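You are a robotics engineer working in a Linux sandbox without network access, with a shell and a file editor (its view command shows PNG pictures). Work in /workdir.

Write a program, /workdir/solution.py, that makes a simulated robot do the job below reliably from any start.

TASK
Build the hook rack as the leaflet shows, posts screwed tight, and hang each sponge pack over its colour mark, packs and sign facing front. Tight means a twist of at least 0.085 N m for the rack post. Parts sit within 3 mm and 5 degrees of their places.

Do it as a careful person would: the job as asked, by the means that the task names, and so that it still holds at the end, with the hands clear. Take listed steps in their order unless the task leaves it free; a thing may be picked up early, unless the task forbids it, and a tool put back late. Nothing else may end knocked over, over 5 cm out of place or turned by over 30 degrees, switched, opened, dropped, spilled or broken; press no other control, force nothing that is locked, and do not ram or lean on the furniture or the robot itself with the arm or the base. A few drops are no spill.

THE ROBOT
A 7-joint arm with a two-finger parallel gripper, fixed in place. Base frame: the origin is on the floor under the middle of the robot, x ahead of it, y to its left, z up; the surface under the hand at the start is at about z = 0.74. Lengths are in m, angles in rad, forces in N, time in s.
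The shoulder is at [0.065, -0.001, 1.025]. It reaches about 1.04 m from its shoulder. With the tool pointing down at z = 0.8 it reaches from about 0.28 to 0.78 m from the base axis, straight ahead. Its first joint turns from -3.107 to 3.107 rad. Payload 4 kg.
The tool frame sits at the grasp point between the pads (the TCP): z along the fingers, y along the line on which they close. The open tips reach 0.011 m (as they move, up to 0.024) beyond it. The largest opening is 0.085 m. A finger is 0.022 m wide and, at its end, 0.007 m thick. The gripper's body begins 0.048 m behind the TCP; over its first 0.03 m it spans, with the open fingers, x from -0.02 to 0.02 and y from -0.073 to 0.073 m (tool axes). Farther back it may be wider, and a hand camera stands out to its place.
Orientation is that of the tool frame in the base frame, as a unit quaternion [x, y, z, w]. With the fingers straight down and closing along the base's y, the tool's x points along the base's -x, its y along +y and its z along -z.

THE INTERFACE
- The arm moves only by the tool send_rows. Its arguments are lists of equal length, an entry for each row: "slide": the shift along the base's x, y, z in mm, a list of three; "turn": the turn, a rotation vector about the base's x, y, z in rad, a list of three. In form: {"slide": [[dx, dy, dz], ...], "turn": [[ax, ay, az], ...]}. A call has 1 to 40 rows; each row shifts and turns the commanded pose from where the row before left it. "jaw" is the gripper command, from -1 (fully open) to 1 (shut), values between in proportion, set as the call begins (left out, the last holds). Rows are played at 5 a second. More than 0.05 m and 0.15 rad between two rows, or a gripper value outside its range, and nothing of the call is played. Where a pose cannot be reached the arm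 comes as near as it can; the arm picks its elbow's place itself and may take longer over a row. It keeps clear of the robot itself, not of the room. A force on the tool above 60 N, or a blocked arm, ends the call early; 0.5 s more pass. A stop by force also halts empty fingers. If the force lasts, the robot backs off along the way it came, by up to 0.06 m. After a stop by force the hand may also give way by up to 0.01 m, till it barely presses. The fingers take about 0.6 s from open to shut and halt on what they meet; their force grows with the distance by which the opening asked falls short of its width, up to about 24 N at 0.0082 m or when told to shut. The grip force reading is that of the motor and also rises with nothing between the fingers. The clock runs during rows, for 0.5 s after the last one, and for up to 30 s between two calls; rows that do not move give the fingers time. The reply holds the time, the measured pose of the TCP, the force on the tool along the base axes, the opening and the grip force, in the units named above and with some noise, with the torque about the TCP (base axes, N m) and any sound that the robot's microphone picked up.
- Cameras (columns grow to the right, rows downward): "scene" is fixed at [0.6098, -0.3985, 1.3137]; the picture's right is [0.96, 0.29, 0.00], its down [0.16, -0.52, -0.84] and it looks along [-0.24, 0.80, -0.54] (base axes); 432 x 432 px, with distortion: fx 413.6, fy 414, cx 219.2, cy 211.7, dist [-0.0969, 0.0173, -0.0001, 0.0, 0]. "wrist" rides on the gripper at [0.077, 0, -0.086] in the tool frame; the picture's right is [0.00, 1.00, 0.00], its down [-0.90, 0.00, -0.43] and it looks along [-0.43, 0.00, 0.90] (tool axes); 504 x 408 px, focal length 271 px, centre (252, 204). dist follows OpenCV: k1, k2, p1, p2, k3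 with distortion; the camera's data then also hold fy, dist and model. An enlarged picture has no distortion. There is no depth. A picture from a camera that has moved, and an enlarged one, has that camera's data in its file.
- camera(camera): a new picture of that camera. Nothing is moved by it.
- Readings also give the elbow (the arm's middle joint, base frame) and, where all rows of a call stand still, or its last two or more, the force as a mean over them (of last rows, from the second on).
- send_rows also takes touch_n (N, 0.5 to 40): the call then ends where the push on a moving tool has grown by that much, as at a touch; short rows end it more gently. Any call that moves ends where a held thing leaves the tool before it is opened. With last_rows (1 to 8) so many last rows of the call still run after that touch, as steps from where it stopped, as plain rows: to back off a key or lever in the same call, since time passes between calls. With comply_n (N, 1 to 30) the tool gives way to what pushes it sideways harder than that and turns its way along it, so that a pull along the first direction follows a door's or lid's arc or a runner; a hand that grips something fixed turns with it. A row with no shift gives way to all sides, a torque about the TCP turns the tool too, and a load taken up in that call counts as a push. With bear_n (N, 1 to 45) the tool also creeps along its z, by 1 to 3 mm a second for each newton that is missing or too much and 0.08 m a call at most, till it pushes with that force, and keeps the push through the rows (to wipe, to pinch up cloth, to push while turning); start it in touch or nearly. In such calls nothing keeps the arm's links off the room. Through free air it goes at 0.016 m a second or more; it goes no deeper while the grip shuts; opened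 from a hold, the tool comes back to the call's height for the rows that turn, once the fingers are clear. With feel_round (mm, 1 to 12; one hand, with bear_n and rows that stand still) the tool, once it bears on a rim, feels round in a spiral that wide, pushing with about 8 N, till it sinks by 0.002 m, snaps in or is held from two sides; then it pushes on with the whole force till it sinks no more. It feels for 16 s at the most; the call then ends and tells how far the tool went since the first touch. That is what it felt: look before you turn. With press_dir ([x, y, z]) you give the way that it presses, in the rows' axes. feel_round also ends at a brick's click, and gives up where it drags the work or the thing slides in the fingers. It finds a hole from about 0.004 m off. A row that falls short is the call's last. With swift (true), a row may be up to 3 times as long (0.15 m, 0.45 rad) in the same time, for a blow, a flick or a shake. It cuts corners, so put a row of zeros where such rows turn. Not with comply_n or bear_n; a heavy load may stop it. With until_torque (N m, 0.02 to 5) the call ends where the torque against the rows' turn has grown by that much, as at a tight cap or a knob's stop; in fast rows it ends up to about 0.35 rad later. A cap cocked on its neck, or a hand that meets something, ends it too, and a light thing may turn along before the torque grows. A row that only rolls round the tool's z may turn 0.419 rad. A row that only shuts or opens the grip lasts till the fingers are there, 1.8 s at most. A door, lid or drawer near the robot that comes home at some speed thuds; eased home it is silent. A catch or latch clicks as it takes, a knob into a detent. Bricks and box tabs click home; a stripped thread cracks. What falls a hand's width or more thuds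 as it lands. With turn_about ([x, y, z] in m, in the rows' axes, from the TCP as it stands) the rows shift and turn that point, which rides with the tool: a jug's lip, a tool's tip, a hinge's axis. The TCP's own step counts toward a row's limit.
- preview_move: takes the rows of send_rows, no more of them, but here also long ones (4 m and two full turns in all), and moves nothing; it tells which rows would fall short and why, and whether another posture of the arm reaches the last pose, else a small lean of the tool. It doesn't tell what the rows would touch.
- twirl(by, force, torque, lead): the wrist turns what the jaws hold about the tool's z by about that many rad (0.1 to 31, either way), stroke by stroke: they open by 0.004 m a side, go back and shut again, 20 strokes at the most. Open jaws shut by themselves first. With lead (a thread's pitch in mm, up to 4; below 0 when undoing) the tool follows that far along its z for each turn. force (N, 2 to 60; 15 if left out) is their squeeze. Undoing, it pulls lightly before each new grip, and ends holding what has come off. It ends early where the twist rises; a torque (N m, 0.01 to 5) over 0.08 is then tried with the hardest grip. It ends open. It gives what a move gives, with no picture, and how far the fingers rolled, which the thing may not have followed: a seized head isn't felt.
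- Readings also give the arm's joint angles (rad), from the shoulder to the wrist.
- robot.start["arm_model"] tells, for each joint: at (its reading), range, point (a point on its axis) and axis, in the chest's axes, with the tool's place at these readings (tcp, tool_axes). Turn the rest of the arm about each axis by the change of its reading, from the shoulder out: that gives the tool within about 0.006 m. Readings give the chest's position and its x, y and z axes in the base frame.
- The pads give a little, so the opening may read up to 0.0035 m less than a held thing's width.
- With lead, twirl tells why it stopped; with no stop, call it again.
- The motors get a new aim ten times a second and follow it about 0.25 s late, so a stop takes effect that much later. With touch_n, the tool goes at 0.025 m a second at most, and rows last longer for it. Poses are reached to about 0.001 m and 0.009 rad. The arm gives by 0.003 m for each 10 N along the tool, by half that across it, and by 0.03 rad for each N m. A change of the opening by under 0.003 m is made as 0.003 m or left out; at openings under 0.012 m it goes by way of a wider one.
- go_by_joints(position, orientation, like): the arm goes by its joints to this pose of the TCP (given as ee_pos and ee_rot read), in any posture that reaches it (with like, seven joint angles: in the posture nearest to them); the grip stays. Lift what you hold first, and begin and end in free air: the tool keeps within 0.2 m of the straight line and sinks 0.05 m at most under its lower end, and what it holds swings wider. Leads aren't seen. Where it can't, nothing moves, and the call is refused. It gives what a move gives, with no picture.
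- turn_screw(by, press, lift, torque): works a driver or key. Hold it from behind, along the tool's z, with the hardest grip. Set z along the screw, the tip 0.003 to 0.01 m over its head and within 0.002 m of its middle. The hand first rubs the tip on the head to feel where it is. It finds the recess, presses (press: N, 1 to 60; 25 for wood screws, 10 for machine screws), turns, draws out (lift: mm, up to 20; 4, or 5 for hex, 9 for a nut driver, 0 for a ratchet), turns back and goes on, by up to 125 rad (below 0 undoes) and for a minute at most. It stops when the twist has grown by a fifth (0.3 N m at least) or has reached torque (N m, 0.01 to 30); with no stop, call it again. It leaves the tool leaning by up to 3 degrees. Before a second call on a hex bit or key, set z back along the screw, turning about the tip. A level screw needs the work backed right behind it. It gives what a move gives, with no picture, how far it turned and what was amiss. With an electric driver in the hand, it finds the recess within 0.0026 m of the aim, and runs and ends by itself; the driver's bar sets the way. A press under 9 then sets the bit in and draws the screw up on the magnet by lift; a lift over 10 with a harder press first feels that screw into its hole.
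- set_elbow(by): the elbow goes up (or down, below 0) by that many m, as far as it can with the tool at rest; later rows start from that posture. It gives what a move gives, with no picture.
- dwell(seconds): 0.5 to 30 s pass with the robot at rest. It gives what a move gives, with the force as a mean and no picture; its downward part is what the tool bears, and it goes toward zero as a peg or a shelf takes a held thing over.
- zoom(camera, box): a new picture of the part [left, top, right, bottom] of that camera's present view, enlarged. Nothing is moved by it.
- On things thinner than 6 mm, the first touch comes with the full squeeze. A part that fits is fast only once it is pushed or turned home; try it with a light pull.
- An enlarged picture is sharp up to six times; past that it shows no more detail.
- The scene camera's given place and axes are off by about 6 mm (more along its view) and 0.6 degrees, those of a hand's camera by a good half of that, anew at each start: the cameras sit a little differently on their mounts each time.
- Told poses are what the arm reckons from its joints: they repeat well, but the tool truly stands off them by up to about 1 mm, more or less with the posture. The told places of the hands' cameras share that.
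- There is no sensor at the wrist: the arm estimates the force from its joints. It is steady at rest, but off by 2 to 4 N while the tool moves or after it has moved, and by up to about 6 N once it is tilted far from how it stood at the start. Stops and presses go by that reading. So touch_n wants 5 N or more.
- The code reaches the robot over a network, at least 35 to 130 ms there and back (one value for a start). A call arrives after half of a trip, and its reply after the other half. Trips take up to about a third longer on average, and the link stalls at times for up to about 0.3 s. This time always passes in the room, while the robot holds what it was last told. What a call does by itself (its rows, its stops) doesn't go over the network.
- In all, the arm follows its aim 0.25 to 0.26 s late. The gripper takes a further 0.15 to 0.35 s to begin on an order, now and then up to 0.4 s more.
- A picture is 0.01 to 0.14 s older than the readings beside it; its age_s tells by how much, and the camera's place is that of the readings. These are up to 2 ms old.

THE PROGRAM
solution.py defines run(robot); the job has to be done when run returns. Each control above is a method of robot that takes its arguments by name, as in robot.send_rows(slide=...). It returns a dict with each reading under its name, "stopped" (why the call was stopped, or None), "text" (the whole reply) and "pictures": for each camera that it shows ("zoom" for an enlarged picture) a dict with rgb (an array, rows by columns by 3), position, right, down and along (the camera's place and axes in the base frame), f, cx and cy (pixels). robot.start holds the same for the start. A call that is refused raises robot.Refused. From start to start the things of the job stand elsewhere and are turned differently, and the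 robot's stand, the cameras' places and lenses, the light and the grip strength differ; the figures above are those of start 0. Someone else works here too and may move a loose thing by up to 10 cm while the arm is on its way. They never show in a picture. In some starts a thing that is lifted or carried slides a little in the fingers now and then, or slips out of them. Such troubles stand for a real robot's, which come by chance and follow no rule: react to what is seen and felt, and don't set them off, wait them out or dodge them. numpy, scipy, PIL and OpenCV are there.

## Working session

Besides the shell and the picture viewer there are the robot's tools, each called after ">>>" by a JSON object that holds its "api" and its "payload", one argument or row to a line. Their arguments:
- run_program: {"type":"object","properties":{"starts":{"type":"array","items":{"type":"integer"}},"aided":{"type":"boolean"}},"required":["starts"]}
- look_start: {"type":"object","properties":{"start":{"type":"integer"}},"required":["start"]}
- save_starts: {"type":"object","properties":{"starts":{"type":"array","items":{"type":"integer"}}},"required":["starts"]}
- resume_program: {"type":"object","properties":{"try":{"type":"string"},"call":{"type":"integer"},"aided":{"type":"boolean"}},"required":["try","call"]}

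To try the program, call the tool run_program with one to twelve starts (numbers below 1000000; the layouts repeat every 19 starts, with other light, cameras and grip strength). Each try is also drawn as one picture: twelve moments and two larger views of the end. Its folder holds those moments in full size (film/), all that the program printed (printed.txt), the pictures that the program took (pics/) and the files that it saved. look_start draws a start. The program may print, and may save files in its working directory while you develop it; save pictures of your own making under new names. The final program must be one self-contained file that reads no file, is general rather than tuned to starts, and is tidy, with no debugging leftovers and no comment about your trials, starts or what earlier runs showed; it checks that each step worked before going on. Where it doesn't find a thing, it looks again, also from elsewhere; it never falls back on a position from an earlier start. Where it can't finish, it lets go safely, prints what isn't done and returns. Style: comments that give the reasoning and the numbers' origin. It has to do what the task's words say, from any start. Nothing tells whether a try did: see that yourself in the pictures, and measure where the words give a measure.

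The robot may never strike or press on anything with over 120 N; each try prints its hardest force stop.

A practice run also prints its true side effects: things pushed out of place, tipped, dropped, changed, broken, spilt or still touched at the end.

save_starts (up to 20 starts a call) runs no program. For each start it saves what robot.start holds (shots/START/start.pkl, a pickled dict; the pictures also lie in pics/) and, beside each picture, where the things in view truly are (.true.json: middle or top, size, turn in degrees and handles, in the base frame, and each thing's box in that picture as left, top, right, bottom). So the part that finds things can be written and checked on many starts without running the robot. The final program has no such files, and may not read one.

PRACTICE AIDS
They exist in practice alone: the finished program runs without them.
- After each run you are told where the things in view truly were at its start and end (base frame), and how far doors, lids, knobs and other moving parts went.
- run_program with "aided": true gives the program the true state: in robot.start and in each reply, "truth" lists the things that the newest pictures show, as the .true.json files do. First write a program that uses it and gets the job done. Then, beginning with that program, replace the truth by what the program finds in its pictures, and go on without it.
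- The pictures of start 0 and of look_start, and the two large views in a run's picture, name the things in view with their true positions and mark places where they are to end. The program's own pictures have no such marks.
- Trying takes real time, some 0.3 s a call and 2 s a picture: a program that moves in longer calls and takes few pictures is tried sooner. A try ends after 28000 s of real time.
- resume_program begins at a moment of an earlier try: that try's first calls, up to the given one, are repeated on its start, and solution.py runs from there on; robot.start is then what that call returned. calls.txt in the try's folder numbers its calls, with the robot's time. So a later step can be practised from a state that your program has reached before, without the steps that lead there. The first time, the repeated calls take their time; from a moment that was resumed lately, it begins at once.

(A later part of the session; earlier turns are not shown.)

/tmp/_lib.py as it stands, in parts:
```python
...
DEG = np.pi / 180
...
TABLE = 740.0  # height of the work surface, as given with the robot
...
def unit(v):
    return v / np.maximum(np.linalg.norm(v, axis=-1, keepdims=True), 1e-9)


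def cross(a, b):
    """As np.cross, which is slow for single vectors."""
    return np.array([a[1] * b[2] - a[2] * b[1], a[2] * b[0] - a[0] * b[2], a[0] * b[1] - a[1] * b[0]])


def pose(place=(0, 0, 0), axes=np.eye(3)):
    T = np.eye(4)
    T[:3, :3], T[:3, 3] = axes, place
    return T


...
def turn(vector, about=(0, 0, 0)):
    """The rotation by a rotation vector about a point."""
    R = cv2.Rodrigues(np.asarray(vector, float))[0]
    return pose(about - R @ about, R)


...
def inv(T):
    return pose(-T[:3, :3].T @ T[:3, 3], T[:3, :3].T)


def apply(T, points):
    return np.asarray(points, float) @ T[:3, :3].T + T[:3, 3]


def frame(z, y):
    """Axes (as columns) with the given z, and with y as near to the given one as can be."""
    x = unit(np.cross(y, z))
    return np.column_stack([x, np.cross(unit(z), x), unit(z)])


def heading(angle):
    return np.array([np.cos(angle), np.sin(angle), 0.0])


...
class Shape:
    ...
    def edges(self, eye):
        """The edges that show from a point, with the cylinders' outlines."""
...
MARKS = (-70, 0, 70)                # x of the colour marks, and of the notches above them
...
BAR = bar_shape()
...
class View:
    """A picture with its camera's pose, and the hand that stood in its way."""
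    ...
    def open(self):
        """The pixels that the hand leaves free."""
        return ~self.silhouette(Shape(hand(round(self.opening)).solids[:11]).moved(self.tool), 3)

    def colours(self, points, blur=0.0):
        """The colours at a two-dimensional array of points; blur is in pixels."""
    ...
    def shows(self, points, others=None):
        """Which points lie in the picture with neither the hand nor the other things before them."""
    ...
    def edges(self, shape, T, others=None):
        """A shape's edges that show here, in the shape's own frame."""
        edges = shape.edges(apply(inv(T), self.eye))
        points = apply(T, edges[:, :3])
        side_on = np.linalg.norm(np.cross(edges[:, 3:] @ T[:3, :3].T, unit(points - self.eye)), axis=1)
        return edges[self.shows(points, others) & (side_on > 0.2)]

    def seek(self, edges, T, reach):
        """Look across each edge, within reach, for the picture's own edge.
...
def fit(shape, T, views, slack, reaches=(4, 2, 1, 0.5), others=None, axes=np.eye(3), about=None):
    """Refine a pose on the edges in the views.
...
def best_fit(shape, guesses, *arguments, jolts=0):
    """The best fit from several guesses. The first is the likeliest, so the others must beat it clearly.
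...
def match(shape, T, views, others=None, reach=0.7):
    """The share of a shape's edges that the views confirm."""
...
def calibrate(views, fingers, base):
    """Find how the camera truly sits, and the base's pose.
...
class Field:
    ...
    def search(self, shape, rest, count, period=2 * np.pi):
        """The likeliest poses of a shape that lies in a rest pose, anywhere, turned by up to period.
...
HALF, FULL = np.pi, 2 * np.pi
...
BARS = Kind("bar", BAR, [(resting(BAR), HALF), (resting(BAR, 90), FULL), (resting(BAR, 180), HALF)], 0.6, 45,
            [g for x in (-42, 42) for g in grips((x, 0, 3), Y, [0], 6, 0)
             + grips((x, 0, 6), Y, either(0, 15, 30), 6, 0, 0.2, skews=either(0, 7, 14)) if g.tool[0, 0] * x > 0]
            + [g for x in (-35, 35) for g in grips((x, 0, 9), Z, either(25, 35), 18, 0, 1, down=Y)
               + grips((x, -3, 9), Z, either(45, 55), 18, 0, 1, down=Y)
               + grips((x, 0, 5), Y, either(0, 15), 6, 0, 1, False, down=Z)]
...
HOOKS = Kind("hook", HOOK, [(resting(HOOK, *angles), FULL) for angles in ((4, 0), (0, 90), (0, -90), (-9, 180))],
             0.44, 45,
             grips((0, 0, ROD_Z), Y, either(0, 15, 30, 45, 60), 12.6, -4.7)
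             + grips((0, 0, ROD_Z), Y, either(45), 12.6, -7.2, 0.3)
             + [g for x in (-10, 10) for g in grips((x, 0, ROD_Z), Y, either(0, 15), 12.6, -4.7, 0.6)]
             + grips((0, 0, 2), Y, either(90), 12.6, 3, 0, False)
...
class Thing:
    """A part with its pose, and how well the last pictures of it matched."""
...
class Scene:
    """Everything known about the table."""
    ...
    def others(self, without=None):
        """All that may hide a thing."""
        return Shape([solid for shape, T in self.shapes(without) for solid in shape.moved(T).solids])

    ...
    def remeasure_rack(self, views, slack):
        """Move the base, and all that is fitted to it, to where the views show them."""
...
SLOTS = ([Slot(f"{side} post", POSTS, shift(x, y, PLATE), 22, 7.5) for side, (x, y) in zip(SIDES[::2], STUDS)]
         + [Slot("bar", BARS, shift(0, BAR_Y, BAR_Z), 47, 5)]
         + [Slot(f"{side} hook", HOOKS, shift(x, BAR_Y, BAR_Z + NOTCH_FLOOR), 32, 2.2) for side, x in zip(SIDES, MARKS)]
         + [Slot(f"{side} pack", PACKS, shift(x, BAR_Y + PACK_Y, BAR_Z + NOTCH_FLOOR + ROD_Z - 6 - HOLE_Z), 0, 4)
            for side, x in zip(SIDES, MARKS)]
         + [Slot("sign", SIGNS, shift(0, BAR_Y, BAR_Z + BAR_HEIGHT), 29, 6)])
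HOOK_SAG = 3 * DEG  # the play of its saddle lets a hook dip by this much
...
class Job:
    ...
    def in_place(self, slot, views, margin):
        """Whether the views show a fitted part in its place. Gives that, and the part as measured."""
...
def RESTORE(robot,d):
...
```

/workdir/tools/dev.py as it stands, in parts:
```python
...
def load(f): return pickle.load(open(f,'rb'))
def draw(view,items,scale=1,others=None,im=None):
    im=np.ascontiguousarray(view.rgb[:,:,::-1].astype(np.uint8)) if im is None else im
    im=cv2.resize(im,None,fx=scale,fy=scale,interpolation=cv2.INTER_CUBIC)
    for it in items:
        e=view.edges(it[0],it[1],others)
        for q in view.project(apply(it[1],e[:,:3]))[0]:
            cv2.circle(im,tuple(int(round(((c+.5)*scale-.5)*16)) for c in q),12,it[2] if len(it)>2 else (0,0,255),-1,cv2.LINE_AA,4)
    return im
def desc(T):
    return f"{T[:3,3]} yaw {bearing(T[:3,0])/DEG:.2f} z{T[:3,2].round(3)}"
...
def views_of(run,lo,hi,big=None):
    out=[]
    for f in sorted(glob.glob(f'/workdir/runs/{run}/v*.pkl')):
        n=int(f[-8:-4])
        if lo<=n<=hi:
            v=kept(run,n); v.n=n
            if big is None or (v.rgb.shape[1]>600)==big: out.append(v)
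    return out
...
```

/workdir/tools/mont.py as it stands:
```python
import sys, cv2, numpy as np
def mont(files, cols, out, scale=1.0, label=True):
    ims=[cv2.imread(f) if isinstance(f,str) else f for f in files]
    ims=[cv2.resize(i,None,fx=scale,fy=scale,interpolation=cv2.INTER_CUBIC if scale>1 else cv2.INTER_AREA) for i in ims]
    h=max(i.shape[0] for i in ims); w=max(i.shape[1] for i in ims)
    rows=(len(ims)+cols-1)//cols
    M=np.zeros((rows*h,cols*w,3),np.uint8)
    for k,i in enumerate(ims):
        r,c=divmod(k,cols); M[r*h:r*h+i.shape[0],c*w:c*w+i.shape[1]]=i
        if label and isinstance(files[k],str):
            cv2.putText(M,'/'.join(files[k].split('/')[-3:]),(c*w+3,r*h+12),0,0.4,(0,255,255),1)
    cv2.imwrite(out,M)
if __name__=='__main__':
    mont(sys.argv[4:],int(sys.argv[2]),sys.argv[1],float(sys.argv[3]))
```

```bash
cd /workdir && cat runs/036_start105/pics/449_zoom.json; echo; cat tools/dev.py; sed -n '1,40p' runs/036_start105/calls.txt | awk '{printf "%s:%s ", $1,substr($4,1,3)}'; grep -n "def calibrate" -A45 src/e_find.py
```

```text
{"position": [0.5513, 0.1816, 1.094], "right": [-0.8933, -0.4495, -0.0031], "down": [-0.4078, 0.8076, 0.4259], "along": [-0.189, 0.3817, -0.9048], "f": 1004.9, "cx": 263.1, "cy": 756.0, "age_s": 0.044}
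import sys,os,glob,pickle,json,time
sys.path.insert(0,'/workdir/tools')
_src=''.join(open(f).read() for f in sorted(glob.glob('/workdir/src/[a-y]_*.py')))
open('/tmp/_lib.py','w').write(_src)
exec(compile(_src,'/tmp/_lib.py','exec'))
from mont import mont
np.set_printoptions(precision=2,suppress=True,linewidth=170)
def load(f): return pickle.load(open(f,'rb'))
def draw(view,items,scale=1,others=None,im=None):
    im=np.ascontiguousarray(view.rgb[:,:,::-1].astype(np.uint8)) if im is None else im
    im=cv2.resize(im,None,fx=scale,fy=scale,interpolation=cv2.INTER_CUBIC)
    for it in items:
        e=view.edges(it[0],it[1],others)
        for q in view.project(apply(it[1],e[:,:3]))[0]:
            cv2.circle(im,tuple(int(round(((c+.5)*scale-.5)*16)) for c in q),12,it[2] if len(it)>2 else (0,0,255),-1,cv2.LINE_AA,4)
    return im
def desc(T):
    return f"{T[:3,3]} yaw {bearing(T[:3,0])/DEG:.2f} z{T[:3,2].round(3)}"
def dataset(s,run='006'):
    d=load(f'/workdir/runs/{run}_start{s}/data.pkl')
    V={}
    for v in d['views']:
        w=View(v['pic'],tool=v['tool'],opening=v['opening']); V.setdefault(v['tag'],[]).append(w)
    tr={}
    for t in d['start']['truth']+[t for v in d['views'] for t in (v['truth'] or [])]: tr[(t['name'],tuple(t['centre']))]=t
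    return V,list(tr.values())
STARTS=(14,0,1,3,5,6,16,17,18)
def kept(run,n):
    d=load(f'/workdir/runs/{run}/v{n:04d}.pkl'); p=dict(d['pic'],rgb=cv2.imdecode(d['jpg'],1))
    return View(p,d['mount'],d['tool'],d['opening'])
def views_of(run,lo,hi,big=None):
    out=[]
    for f in sorted(glob.glob(f'/workdir/runs/{run}/v*.pkl')):
        n=int(f[-8:-4])
        if lo<=n<=hi:
            v=kept(run,n); v.n=n
            if big is None or (v.rgb.shape[1]>600)==big: out.append(v)
    return out
def crop(v,p,r=70,size=400,items=()):
    q=v.project(np.array(p,float))[0].round().astype(int); k=size/(2*r)
    im=np.pad(v.rgb[:,:,::-1].astype(np.uint8),((600,600),(600,600),(0,0)))
    q=np.clip(q,-500,1100)
    im=cv2.resize(im[q[1]+600-r:q[1]+600+r,q[0]+600-r:q[0]+600+r],(size,size),interpolation=cv2.INTER_CUBIC)
    for it in items:
        for u in v.project(apply(it[1],v.edges(it[0],it[1])[:,:3]))[0]:
            cv2.circle(im,tuple(int(round(((c+.5)*k-.5)*16)) for c in u-q+r),10,it[2] if len(it)>2 else (0,0,255),-1,cv2.LINE_AA,4)
    return im
1:sen 2:go_ 3:sen 4:sen 5:cam 6:sen 7:cam 8:sen 9:cam 10:sen 11:cam 12:zoo 13:sen 14:cam 15:zoo 16:sen 17:set 18:cam 19:zoo 20:sen 21:cam 22:zoo 23:sen 24:cam 25:zoo 26:sen 27:set 28:cam 29:zoo 30:zoo 31:sen 32:zoo 33:zoo 34:zoo 35:zoo 36:sen 37:zoo 38:zoo 39:zoo 40:zoo 47:def calibrate(views, fingers, base):
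48-    """Find how the camera truly sits, and the base's pose.
49-
50-    The views show the base from all round. Only its marks are used: a glaring plate looks larger
51-    than it is, but a spot keeps its middle. The view of the fingers ties the result to the pads.
52-    Gives the mount, the base's pose, and the share of edges that matched.
53-    """
54-    tip = fingertip(fingers.opening)
55-    outline = np.vstack([line((11, y, tip - 3), (-11, y, tip - 3), step=1) + [0, 0, 3, 0, 0, 0]
56-                         for y in np.array([-0.5, 0.5]) * fingers.opening]
57-                        + [line((-11, y, tip - 4), (-11, y, tip - 30), step=1)
58-                           for y in np.array([-0.5, 0.5]) * fingers.opening])
59-    # The mount is off by some 4 mm and 0.4 degrees; the base lies level on the table.
60-    scale = np.array([4, 4, 4, *[0.4 * DEG] * 3, 10, 10, 1, 0.1 * DEG, 0.1 * DEG, 3 * DEG])
61-    start, state = pose((*base[:2, 3], TABLE)) @ turn(Z * bearing(base[:3, 0])), np.zeros(12)
62-    for reach in np.repeat((9, 6, 4, 2, 1, 0.5, 0.5), 3):
63-        twist = scale * state
64-        mount, base = nudge(twist[:6], np.zeros(3)), nudge(twist[6:], start[:3, 3]) @ start
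65-        rows, offsets, weights = [], [], []
66-        for view in [*views, fingers]:
67-            view.remount(mount)
68-            on_base = view is not fingers
69-            points, across, offset, weight = (view.seek(np.vstack(BASE.drawn), base, reach) if on_base
70-                                              else view.seek(outline, view.tool, max(reach, 1)))
71-            by_mount = -twist_rows(points, across, view.eye) @ np.kron(np.eye(2), view.camera[:3, :3])
72-            rows.append(np.hstack([by_mount, on_base * twist_rows(points, across, base[:3, 3])]) * scale)
73-            offsets.append(offset)
74-            # The pads' edges can only be told apart once the marks have come close.
75-            weights.append(weight * (view.shows(points) if on_base else 2 * (reach <= 2)))
76-        rows, offsets, weights = map(np.concatenate, (rows, offsets, weights))
77-        weighted = rows.T * weights / max(reach, 1) ** 2
78-        state += np.linalg.solve(weighted @ rows + np.eye(12), weighted @ offsets - state)
79-    return mount, base, match(BASE, base, views)
80-
81-
82-class Field:
83-    """What several views show above a patch of the table, as grids of level slices."""
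84-
85-    def __init__(self, views, middle, half, table_colour, step=2.5):
86-        """middle is a pose on the table and half the patch's extent along its x and y."""
87-        self.middle, self.step = middle, step
88-        self.views = [view.narrowed(504) for view in views]  # a plain picture is finer than the grid
89-        ticks = [np.arange(-h, h, step) for h in half]
90-        self.grid = apply(middle, np.stack([*np.meshgrid(*ticks, indexing="ij"),
91-                                            np.zeros([len(t) for t in ticks])], -1)).astype(np.float32)
92-        self.bare = [self.bare_table(view, table_colour) for view in self.views]
```

```bash
cd /workdir && cat > tools/raw.py <<'EOF'
"""Pictures of a tidy run, with the camera calibrated as the program did."""
exec(open('/workdir/tools/dev.py').read())
class Raw:
    def __init__(s,run,base):
        s.d=f'/workdir/runs/{run}/pics/'; s.names=sorted((os.path.basename(f)[:-4] for f in glob.glob(s.d+'*.png')),key=lambda n:int(n.split('_')[0]))
        j=json.load(open(s.d+'000_wrist.json')); s.mount=np.eye(4)
        s.lens=pose((77,0,-86),frame(np.array([-0.4348,0,0.9005]),np.array([-0.9005,0,-0.4348])))
        z=[n for n in s.names if 'zoom' in n][:7]; V=[s.view(int(n.split('_')[0])) for n in z]
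        s.mount,s.base,sc=calibrate(V[:6],V[6],pose((*base[:2],TABLE))@turn(Z*base[2]*DEG)); print('cal',s.mount[:3,3],desc(s.base),sc)
    def view(s,n,opening=85):
        f=s.d+[x for x in s.names if int(x.split('_')[0])==n and 'scene' not in x][0]
        v=View(dict(json.load(open(f+'.json')),rgb=cv2.imread(f+'.png')[:,:,::-1].copy()),s.mount,opening=opening); v.tool=v.told@inv(s.lens); return v
    def listing(s,a,b): print(*[n.split('_')[0]+n.split('_')[1][0] for n in s.names if a<=int(n.split('_')[0])<=b])
def full_rack(base):
    job=Job.__new__(Job); job.scene=sc=Scene(base); job.arm=type('A',(),{'reply':{'time_s':0}})
    for sl in SLOTS: sc.fitted[sl.name]=Thing(sl.kind,base@sl.place@turn(X*HOOK_SAG*(sl.kind is HOOKS)))
    return job
EOF
cat > /tmp/r1.py <<'EOF'
exec(open('/workdir/tools/raw.py').read())
r=Raw('036_start105',(528,302,117)); job=full_rack(r.base)
A=[r.view(n) for n in (483,485,487)]; B=[r.view(n) for n in (490,494,497)]
job.scene.remeasure_rack(A,1)
for sl in SLOTS: job.in_place(sl,A,2)
g,now=job.in_place(SLOTS[2],A,2); g2,now2=job.in_place(SLOTS[2],B,2)
o=job.scene.others(job.scene.fitted['bar'])
ims=[draw(v,[(BAR,now.pose)],1,o) for v in A]+[draw(v,[(BAR,now2.pose)],1,o) for v in B]
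cv2.imwrite('/workdir/view/a.png',np.vstack([np.hstack(ims[:3]),np.hstack(ims[3:])]))
r=Raw('036_start104',(448,327,-41)); r.listing(440,560)
EOF
python3 /tmp/r1.py
```

```text
cal [ 1.24  2.36 -2.05] [529.25 302.44 740.31] yaw 116.68 z[-0.  0.  1.] 0.8822213624045946Traceback (most recent call last):
  File "/tmp/r1.py", line 4, in <module>
    job.scene.remeasure_rack(A,1)
    ~~~~~~~~~~~~~~~~~~~~~~~~^^^^^
  File "/tmp/_lib.py", line 1230, in remeasure_rack
    others = sum((thing.solid for thing in self.loose), LEAFLET.moved(self.leaflet))
                                                        ~~~~~~~~~~~~~^^^^^^^^^^^^^^
  File "/tmp/_lib.py", line 139, in moved
    return Shape([(T @ P, half, is_round) for P, half, is_round in self.solids])
                   ~~^~~
ValueError: matmul: Input operand 0 does not have enough dimensions (has 0, gufunc core with signature (n?,k),(k,m?)->(n?,m?) requires 1)
```

View /workdir/view/a.png

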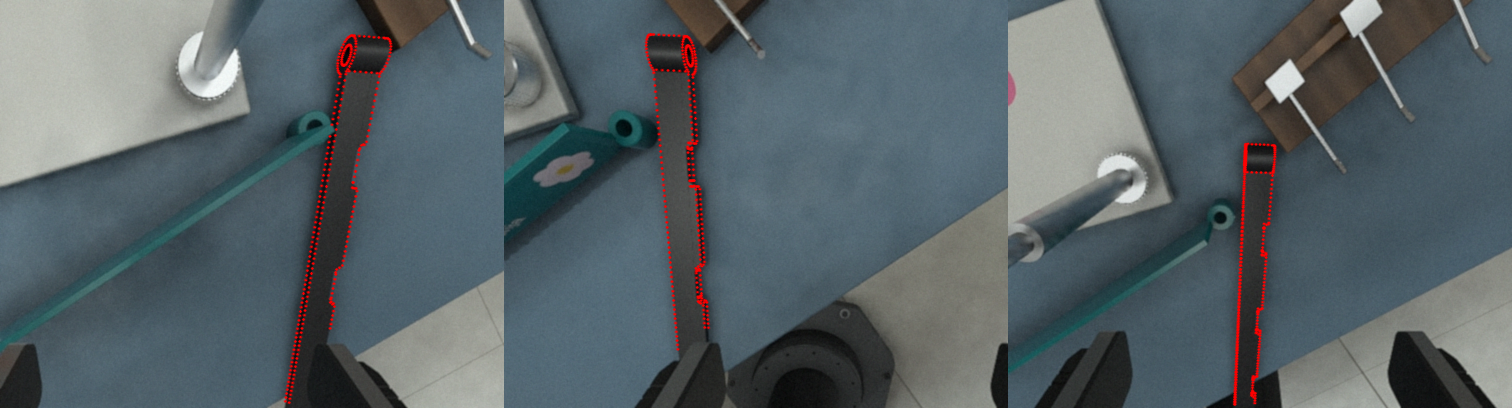

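```bash
cd /workdir && sed -i "s/job.scene=sc=Scene(base);/job.scene=sc=Scene(base); sc.leaflet=shift(3000,0,0);/" tools/raw.py && python3 /tmp/r1.py
```

```text
cal [ 1.24  2.36 -2.05] [529.25 302.44 740.31] yaw 116.68 z[-0.  0.  1.] 0.8822213624045946
rack [-0.35 -0.83 -0.39] -0.01 0.64 -0.0
CHECK left post [-1.19 -0.18 -1.01] [-0.16 -0.54  4.23] 1.6 0.65 0
CHECK right post [0.12 0.04 1.62] [0.1  0.14 1.16] 1.6 0.61 0
CHECK bar [-0.11 -0.13 -0.26] [ -0.05 179.79  -0.78] 0.3 0.73 0
CHECK left hook [-0.5  -0.54 -1.51] [0.48 0.34 0.32] 1.7 0.49 0
CHECK middle hook [ 0.16 -0.43 -1.15] [ 0.54 -0.28  0.39] 1.2 0.5 0
CHECK right hook [-1.25 -0.34 -0.46] [ 0.7  -0.23 -0.19] 1.4 0.5 0
CHECK left pack [-0.69 -0.49 -0.93] [0.34 0.18 0.29] 1.3 0.68 0
CHECK middle pack [ 0.32  0.33 -0.33] [ 0.33 -0.65  0.97] 0.6 0.68 0
CHECK right pack [-0.82  0.01  0.05] [ 0.42 -0.37  0.82] 0.8 0.65 0
CHECK sign [ 0.03 -0.   -0.37] [-0.04 -0.24  0.11] 0.4 0.82 0
CHECK bar [-0.11 -0.13 -0.26] [ -0.05 179.79  -0.78] 0.3 0.73 0
CHECK bar [-0.34  0.22  0.07] [  -0.   -179.89    0.08] 0.4 0.67 0
cal [ 1.58  0.79 -3.84] [447.91 327.22 739.85] yaw -41.10 z[-0.  0.  1.] 0.8497449320932792
443w 444z 446w 447z 450w 451z 462z 464z 466z 468w 469z 472w 473z 475w 476z 479w 480z 482w 483z 485w 486z 488w 489z 492z 494z 499z 500z 503z 504z 506z 507z 513w 514z 516w 517z 520z 522z 527z 528w 538w 540w 542z 543z 544z 545z 547z 548z 549z 550z 552z 553z 554z 555z 557z 558z 559z 560z
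```

View /workdir/view/a.png

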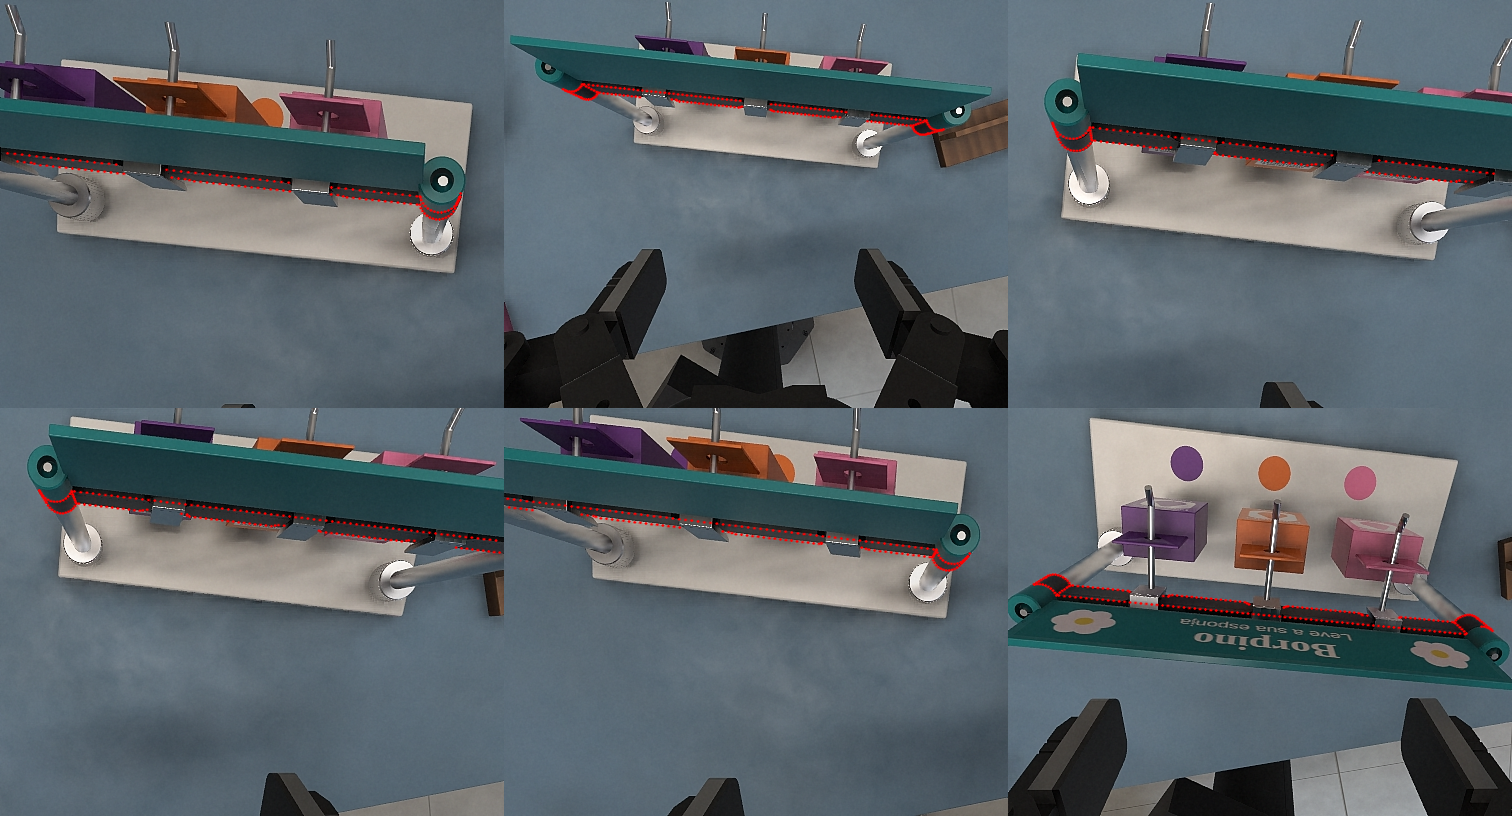

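```bash
cd /workdir && cat > /tmp/r2.py <<'EOF'
exec(open('/workdir/tools/raw.py').read())
import re
for d in sorted(glob.glob('/workdir/runs/02[5-9]_*')+glob.glob('/workdir/runs/03[0-5]_*')):
    run=os.path.basename(d)
    if not os.path.exists(d+'/snap2.pkl'): continue
    job=RESTORE(None,load(d+'/snap2.pkl')); out=[]
    bars=[t for t in job.scene.loose if t.kind is BARS]
    if not bars: continue
    o=job.scene.others(bars[0])
    for l in open(d+'/log.txt'):
        m=re.match(r'\[(\d+)\] close bar \[(.*?)\] yaw (\S+) z\[(.*?)\] (\S+)',l)
        if not m or float(m[5])<0.55: continue
        n=int(m[1]); p=np.array(m[2].split(),float); z=np.array(m[4].split(),float)
        if abs(z[2])<0.9: continue
        V=[v for v in views_of(run,n-7,n) if v.focal>272][-2:]
        if len(V)<2: continue
        T=pose(p)@turn(Z*float(m[3])*DEG)@turn(X*HALF*(z[2]<0))
        s=[best_fit(BAR,[G],V,(3,3,6,6,6,3),(3,1.5,.7),o,jolts=10)[1] for G in (T,T@turn(Y*HALF,BARS.middle))]
        out.append(f"{'U' if z[2]>0 else 'D'}{s[0]:.2f}/{s[1]:.2f}")
    if out: print(run,*out)
EOF
python3 /tmp/r2.py
```

```text
025_start12 U0.77/0.73
025_start3 U0.63/0.63
025_start4 U0.64/0.60
025_start8 U0.68/0.64
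028_start0 U0.67/0.59
028_start14 U0.75/0.69
028_start15 U0.78/0.74
028_start17 U0.76/0.70
028_start18 U0.66/0.60 U0.62/0.57
030_start13 U0.71/0.72
030_start17 U0.77/0.70
030_start4 U0.64/0.59
031_start1 U0.70/0.73
031_start15 U0.77/0.73 U0.73/0.68
031_start17 U0.76/0.69
031_start2 D0.70/0.65 U0.66/0.61 U0.66/0.62 U0.65/0.61 U0.57/0.58
031_start5 U0.79/0.76
035_start22 U0.68/0.63
035_start26 U0.72/0.72
035_start28 U0.70/0.69
035_start29 U0.62/0.56
```

```bash
cd /workdir && cat > /tmp/r3.py <<'EOF'
exec(open('/workdir/tools/raw.py').read())
import re
for d in sorted(glob.glob('/workdir/runs/02[5-9]_*')+glob.glob('/workdir/runs/03[0-5]_*')):
    run=os.path.basename(d)
    if not os.path.exists(d+'/snap2.pkl'): continue
    job=RESTORE(None,load(d+'/snap2.pkl')); out=[]
    bars=[t for t in job.scene.loose if t.kind is BARS]
    if not bars: continue
    o=job.scene.others(bars[0]); last=0
    for l in open(d+'/log.txt'):
        m=re.match(r'\[(\d+)\] close bar \[(.*?)\] yaw (\S+) z\[(.*?)\] (\S+)',l)
        if not m or float(m[5])<0.55: continue
        n=int(m[1]); p=np.array(m[2].split(),float); z=np.array(m[4].split(),float)
        x=heading(float(m[3])*DEG); T=pose(p,frame(z,np.cross(z,x))); out.append(f'|{z[2]:.1f}')
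        R=[]
        for v in views_of(run,n-9 if last else 0,n):
            mid=apply(T,BARS.middle); sq=abs(T[:3,1]@unit((v.eye-mid)-x*(x@(v.eye-mid)))); px=np.linalg.norm(v.eye-mid)/v.focal
            if px>0.9 or len(v.edges(BAR,T,o))<150: continue
            P,s=fit(BAR,T,[v],(1,1,1,.5,.5,.5),(1,.5),o)
            if s<0.45: continue
            R.append((sq,px,s-match(BAR,P@turn(Y*HALF,BARS.middle),[v],o)))
        out+=[f"{a:.1f},{b:.1f}:{c:.2f}".replace('0.','.') for a,b,c in sorted(R)[::-1][:4]]; last=n
    if out: print(run,*out)
EOF
python3 /tmp/r3.py
```

```text
025_start12 |1.0 .8,.8:.00 .8,.7:.04 .4,.8:.07 .4,.6:.09
025_start3 |1.0 .5,.6:-.00 .5,.8:.06 .3,.6:.03 .2,.9:-.05
025_start4 |1.0 .6,.5:.04 .6,.9:.03 .3,.5:.07 .1,.7:.00
025_start8 |1.0 .7,.6:.00 .5,.9:.02 .5,.9:.04 .3,.5:.10
028_start0 |1.0 .5,.6:.08 .5,.8:.03 .4,.5:.06 .4,.6:.10
028_start14 |1.0 .6,.9:.05 .5,.9:.02 .5,.9:.06 .4,.8:.07
028_start15 |1.0 .5,.8:.03 .5,.5:.08 .4,.6:.07 .4,.6:.03
028_start17 |1.0 .5,.8:.05 .3,.6:.08 .3,.6:.08 .1,.4:.02
028_start18 |1.0 .5,.8:.03 .4,.5:.10 .3,.6:.05 .1,.9:-.05 |1.0 .4,.8:.01 .4,.6:.04 .3,.9:.01 .3,.6:.07
030_start13 |1.0 .5,.8:.02 .5,.5:.08 .5,.9:.03 .1,.5:-.01
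030_start17 |1.0 .5,.8:.05 .3,.6:.08 .3,.6:.08 .0,.9:-.03
030_start4 |1.0 .6,.5:.03 .6,.9:.03 .3,.5:.08 .1,.7:.01
031_start1 |1.0 .6,.5:.07 .5,.8:.04 .3,.9:.03 .2,.5:-.00
031_start15 |1.0 .5,.8:.04 .5,.5:.08 .2,.6:.02 .1,.9:-.02 |1.0 .5,.6:.09 .3,.6:.06 .1,.6:.01 .0,.6:-.01
031_start17 |1.0 .5,.8:.05 .3,.6:.08 .3,.6:.09 .1,.9:-.04
031_start2 |-1.0 .4,.8:-.07 .2,.9:.07 .1,.6:.07 .1,.7:-.01 |1.0 .4,.5:.14 .1,.5:.05 |1.0 .4,.6:.09 .4,.5:.07 .3,.9:.02 .3,.5:.07 |1.0 .4,.5:.08 .1,.5:.04 |1.0 .4,.5:-.02 .1,.5:.02
031_start5 |1.0 .4,.4:.21 .3,.6:.06 .3,.8:.02 .2,.8:.05
035_start22 |1.0 .5,.6:.09 .5,.8:.03 .3,.5:.09 .2,.9:-.03
035_start26 |1.0 .7,.8:.00 .4,.4:.09 .3,.8:.08 .3,.9:.02
035_start28 |1.0 .5,.5:.08 .4,.8:.02 .4,.8:.06 .1,.7:.02 |0.2 1.0,.7:.01
035_start29 |1.0 .6,.8:.09 .5,.9:.03 .4,.8:.05 .4,.5:.10 |0.2 |0.2 |0.2 |0.3 |0.2 |0.2 |0.2
```

```bash
cd /workdir && cat > /tmp/r4.py <<'EOF'
exec(open('/workdir/tools/raw.py').read())
import re
def depth(T,v,o):
    eye=apply(inv(T),v.eye)-BARS.middle; sq=abs(unit(eye[1:])[0]); top=eye[2]>0 or sq>0.95
    y=-3*np.sign(eye[1]); z=16.5 if top else 1.5
    xs=np.array([[m+d for m in MARKS for d in ds] for ds in ((-6,-4,-2,2,4,6),(-19,-17,-15,15,17,19))])
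    e=np.array([(x,y,z,1,0,0) for x in xs.ravel()],float)
    pts,ac,off,w=v.seek(e,T,2.5*sq)
    w=w*v.shows(pts,o); h=(off/(ac@T[:3,2])).reshape(2,-1); w=w.reshape(2,-1).min(0)
    ok=w>0.3
    return sq,ok.sum(),(np.median((h[1]-h[0])[ok])*(1 if top else -1) if ok.sum()>4 else np.nan),top
for d in sorted(glob.glob('/workdir/runs/02[1-9]_*')+glob.glob('/workdir/runs/03[0-5]_*')):
    run=os.path.basename(d)
    if not os.path.exists(d+'/snap2.pkl'): continue
    job=RESTORE(None,load(d+'/snap2.pkl')); out=[]
    bars=[t for t in job.scene.loose if t.kind is BARS]
    if not bars: continue
    o=job.scene.others(bars[0]); last=0
    for l in open(d+'/log.txt'):
        m=re.match(r'\[(\d+)\] close bar \[(.*?)\] yaw (\S+) z\[(.*?)\] (\S+)',l)
        if not m or float(m[5])<0.55: continue
        n=int(m[1]); p=np.array(m[2].split(),float); z=np.array(m[4].split(),float)
        x=heading(float(m[3])*DEG); T=pose(p,frame(z,np.cross(z,x))); out.append(f'|{z[2]:.1f}')
        for v in views_of(run,n-7,n):
            if v.focal<272: continue
            sq,k,h,top=depth(T,v,o); out.append(f"{sq:.1f},{k}:{h:.1f}{'' if top else 'f'}")
    if out: print(run,*out[:14])
EOF
python3 /tmp/r4.py
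```

```text
025_start12 |1.0 0.3,0:nan 0.1,18:3.7 0.4,13:4.1
025_start3 |1.0 0.4,0:nan 0.3,8:1.6 0.5,10:4.2
025_start4 |1.0 0.5,0:nan 0.6,0:nan 0.3,1:nan
025_start8 |1.0 0.5,0:nan 0.3,2:nan 0.1,15:6.2
028_start0 |1.0 0.5,0:nan 0.5,1:nan 0.4,10:4.2
028_start14 |1.0 0.6,0:nan 0.1,18:3.4 0.3,12:4.1
028_start15 |1.0 0.6,0:nan 0.5,11:4.1 0.2,18:4.0
028_start17 |1.0 0.6,0:nan 0.3,17:2.2 0.3,12:3.4
028_start18 |1.0 0.6,0:nan 0.4,1:nan 0.2,14:4.4 |1.0 0.4,15:3.9 0.3,18:4.0 0.3,3:nan
030_start13 |1.0 0.4,0:nan 0.1,18:2.9 0.5,15:4.1
030_start17 |1.0 0.6,0:nan 0.3,18:1.1 0.3,13:2.0
030_start4 |1.0 0.4,0:nan 0.3,1:nan 0.6,2:nan
031_start1 |1.0 0.4,0:nan 0.6,6:2.7 0.2,15:4.1
031_start15 |1.0 0.6,0:nan 0.5,14:3.6 0.2,18:4.1 |1.0 0.5,18:2.4 0.1,17:4.1 0.3,16:0.6
031_start17 |1.0 0.5,0:nan 0.3,12:1.9 0.3,13:3.1
031_start2 |-1.0 0.5,0:nanf 0.0,18:4.0f 0.1,16:3.0f |1.0 0.1,14:3.3 0.4,9:4.2 |1.0 0.4,8:4.3 0.1,15:4.3 0.3,12:3.3 |1.0 0.4,8:4.2 0.1,15:3.7
031_start5 |1.0 0.5,0:nan 0.2,18:3.9 0.3,17:1.8
035_start22 |1.0 0.5,0:nan 0.5,6:3.7 0.3,12:2.1
035_start26 |1.0 0.1,0:nan 0.1,18:3.9 0.0,18:-1.6
035_start28 |1.0 0.4,0:nan 0.5,0:nan 0.0,18:3.1 |0.2 1.0,0:nan 1.0,0:nan 0.8,0:nan
035_start29 |1.0 0.3,0:nan 0.4,2:nan 0.2,17:2.5 |0.2 1.0,0:nan 1.0,0:nan 0.9,0:nan |0.2 1.0,0:nan 1.0,0:nan 0.9,0:nan |0.2 0.9,0:nan
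```

```bash
cd /workdir && grep "close bar" runs/035_start29/log.txt | head -3; grep "close bar" runs/031_start5/log.txt runs/025_start4/log.txt; cat > /tmp/r5.py <<'EOF'
exec(open('/workdir/tools/raw.py').read())
import re
ims=[]
for run,k in (('035_start29',1),('031_start5',0),('025_start4',0),('031_start2',0)):
    l=[l for l in open(f'/workdir/runs/{run}/log.txt') if 'close bar' in l and float(re.search(r'z\[.*?\] (\S+)',l)[1])>.55][k]
    m=re.match(r'\[(\d+)\] close bar \[(.*?)\] yaw (\S+) z\[(.*?)\] (\S+)',l)
    n=int(m[1]); p=np.array(m[2].split(),float); z=np.array(m[4].split(),float)
    x=heading(float(m[3])*DEG); T=pose(p,frame(z,np.cross(z,x)))
    for v in [v for v in views_of(run,n-7,n) if v.focal>272][-2:]:
        mid=apply(T,BARS.middle); up=unit(np.cross(x,v.eye-mid)); up*=np.sign(up@T[:3,2])
        g=mid+np.arange(-140,140,.2)[None,:,None]*x+np.arange(14,-14,-.2)[:,None,None]*up
        ims.append((255*(v.colours(g)[:,:,::-1]/255)**.6).astype(np.uint8))
cv2.imwrite('/workdir/view/a.png',np.vstack(ims))
EOF
python3 /tmp/r5.py
```

```text
[149] close bar [493.3  37.2 740.1] yaw 127.8 z[0.01 0.01 1.  ] 0.62 [-0.67 -0.46  0.74]
[172] close bar [461.7 121.8 740.2] yaw -162.1 z[ 0.04 -0.07  1.  ] 0.06 [-0.31 -0.32  0.16]
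[181] close bar [367.9  93.3 752.8] yaw -52.9 z[-0.55 -0.56  0.63] 0.22 [-7.13  3.61 -2.91]
runs/031_start5/log.txt:[153] close bar [493.3 606.1 739.8] yaw 131.6 z[ 0. -0.  1.] 0.79 [ 0.09  0.36 -0.34]
runs/025_start4/log.txt:[128] close bar [325.9 189.1 739.2] yaw 144.3 z[0.01 0.01 1.  ] 0.65 [-0.4   0.04  0.42]
```

View /workdir/view/a.png

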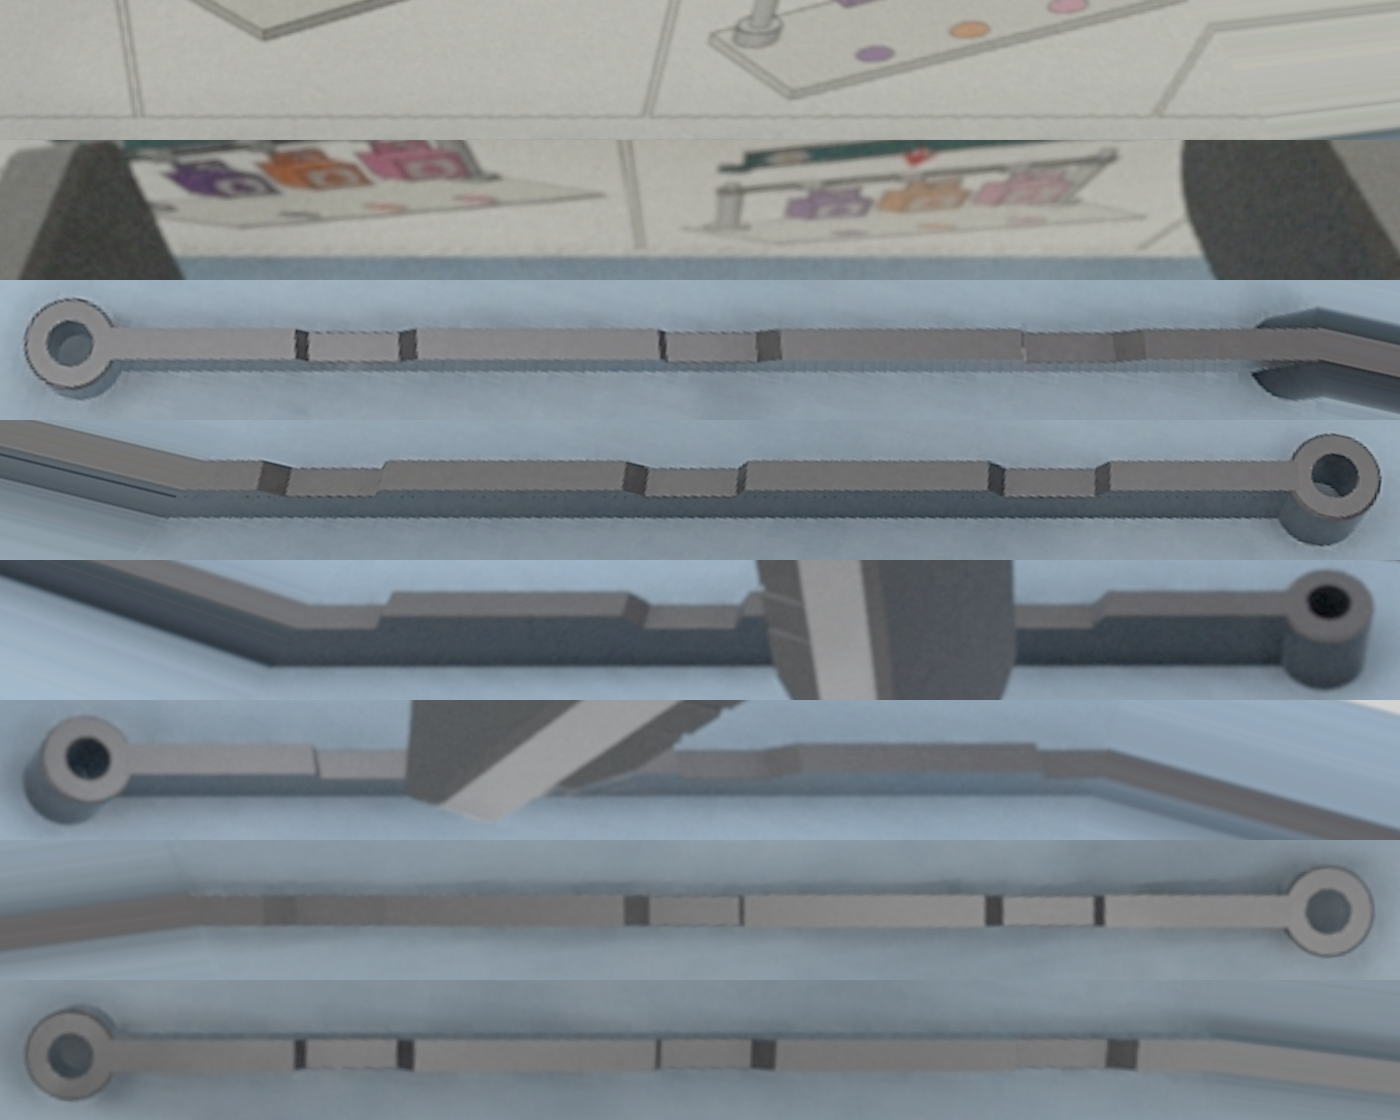

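```bash
cd /workdir && cat > /tmp/r4.py <<'EOF'
exec(open('/workdir/tools/raw.py').read())
import re
def con(T,views,o,marks):
    points=apply(T,[[(x+side*10+dx,0,z) for dx in range(-5,6)] for x in marks for side in (-1,1) for z in (16,17)])
    c=np.concatenate([(np.ptp(g,axis=1)/g.max(1))[v.shows(points[:,5],o)] for v in views for g in [v.colours(points,0.7).sum(2)+1]])
    return np.quantile(c,.75) if len(c)>3 else np.nan
for d in sorted(glob.glob('/workdir/runs/02[1-9]_*')+glob.glob('/workdir/runs/03[0-5]_*')):
    run=os.path.basename(d)
    if not os.path.exists(d+'/snap2.pkl'): continue
    job=RESTORE(None,load(d+'/snap2.pkl')); out=[]
    bars=[t for t in job.scene.loose if t.kind is BARS]
    if not bars: continue
    o=job.scene.others(bars[0]); last=0
    for l in open(d+'/log.txt'):
        m=re.match(r'\[(\d+)\] close bar \[(.*?)\] yaw (\S+) z\[(.*?)\] (\S+)',l)
        if not m or float(m[5])<0.55: continue
        n=int(m[1]); p=np.array(m[2].split(),float); z=np.array(m[4].split(),float)
        x=heading(float(m[3])*DEG); T=pose(p,frame(z,np.cross(z,x)))
        if abs(z[2])<.9: continue
        if z[2]<0: T=T@turn(Y*HALF,BARS.middle)
        V=[v for v in views_of(run,n-7,n) if v.focal>272][-2:]
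        out.append(f"{con(T,V,o,MARKS):.2f}/{con(T,V,o,(-35,35)):.2f}")
    if out: print(run[4:].replace('start',''),*out,end='; ')
T=load('/tmp/bar29.pkl'); V=[v for v in views_of('035_start29',165,260) if v.focal>272 and len(v.edges(BAR,T))>150 and np.linalg.norm(v.eye-T[:3,3])<330][:4]
print(len(V),[(round(con(P,V[:2],None,MARKS),2),round(con(P,V[2:] or V,None,MARKS),2)) for P in (T,T@turn(Y*HALF,BARS.middle))])
EOF
python3 /tmp/r4.py
```

```text
12 0.57/0.05; 3 0.40/0.08; 4 0.23/0.04; 8 0.57/0.06; 0 0.34/0.04; 14 0.70/0.06; 15 0.53/0.05; 17 0.60/0.04; 18 0.52/0.04 0.54/0.03; 13 0.51/0.05; 17 0.60/0.04; 4 0.31/0.04; 1 0.41/0.05; 15 0.52/0.05 0.60/0.03; 17 0.59/0.04; 2 0.69/0.05 0.61/0.05 0.72/0.05 0.62/0.06 0.62/0.08; 5 0.62/0.05; 22 0.29/0.09; 26 0.72/0.05; 28 0.52/0.04; 29 0.63/0.07; 4 [(np.float32(0.5), np.float32(0.46)), (np.float32(0.11), np.float32(0.1))]
```

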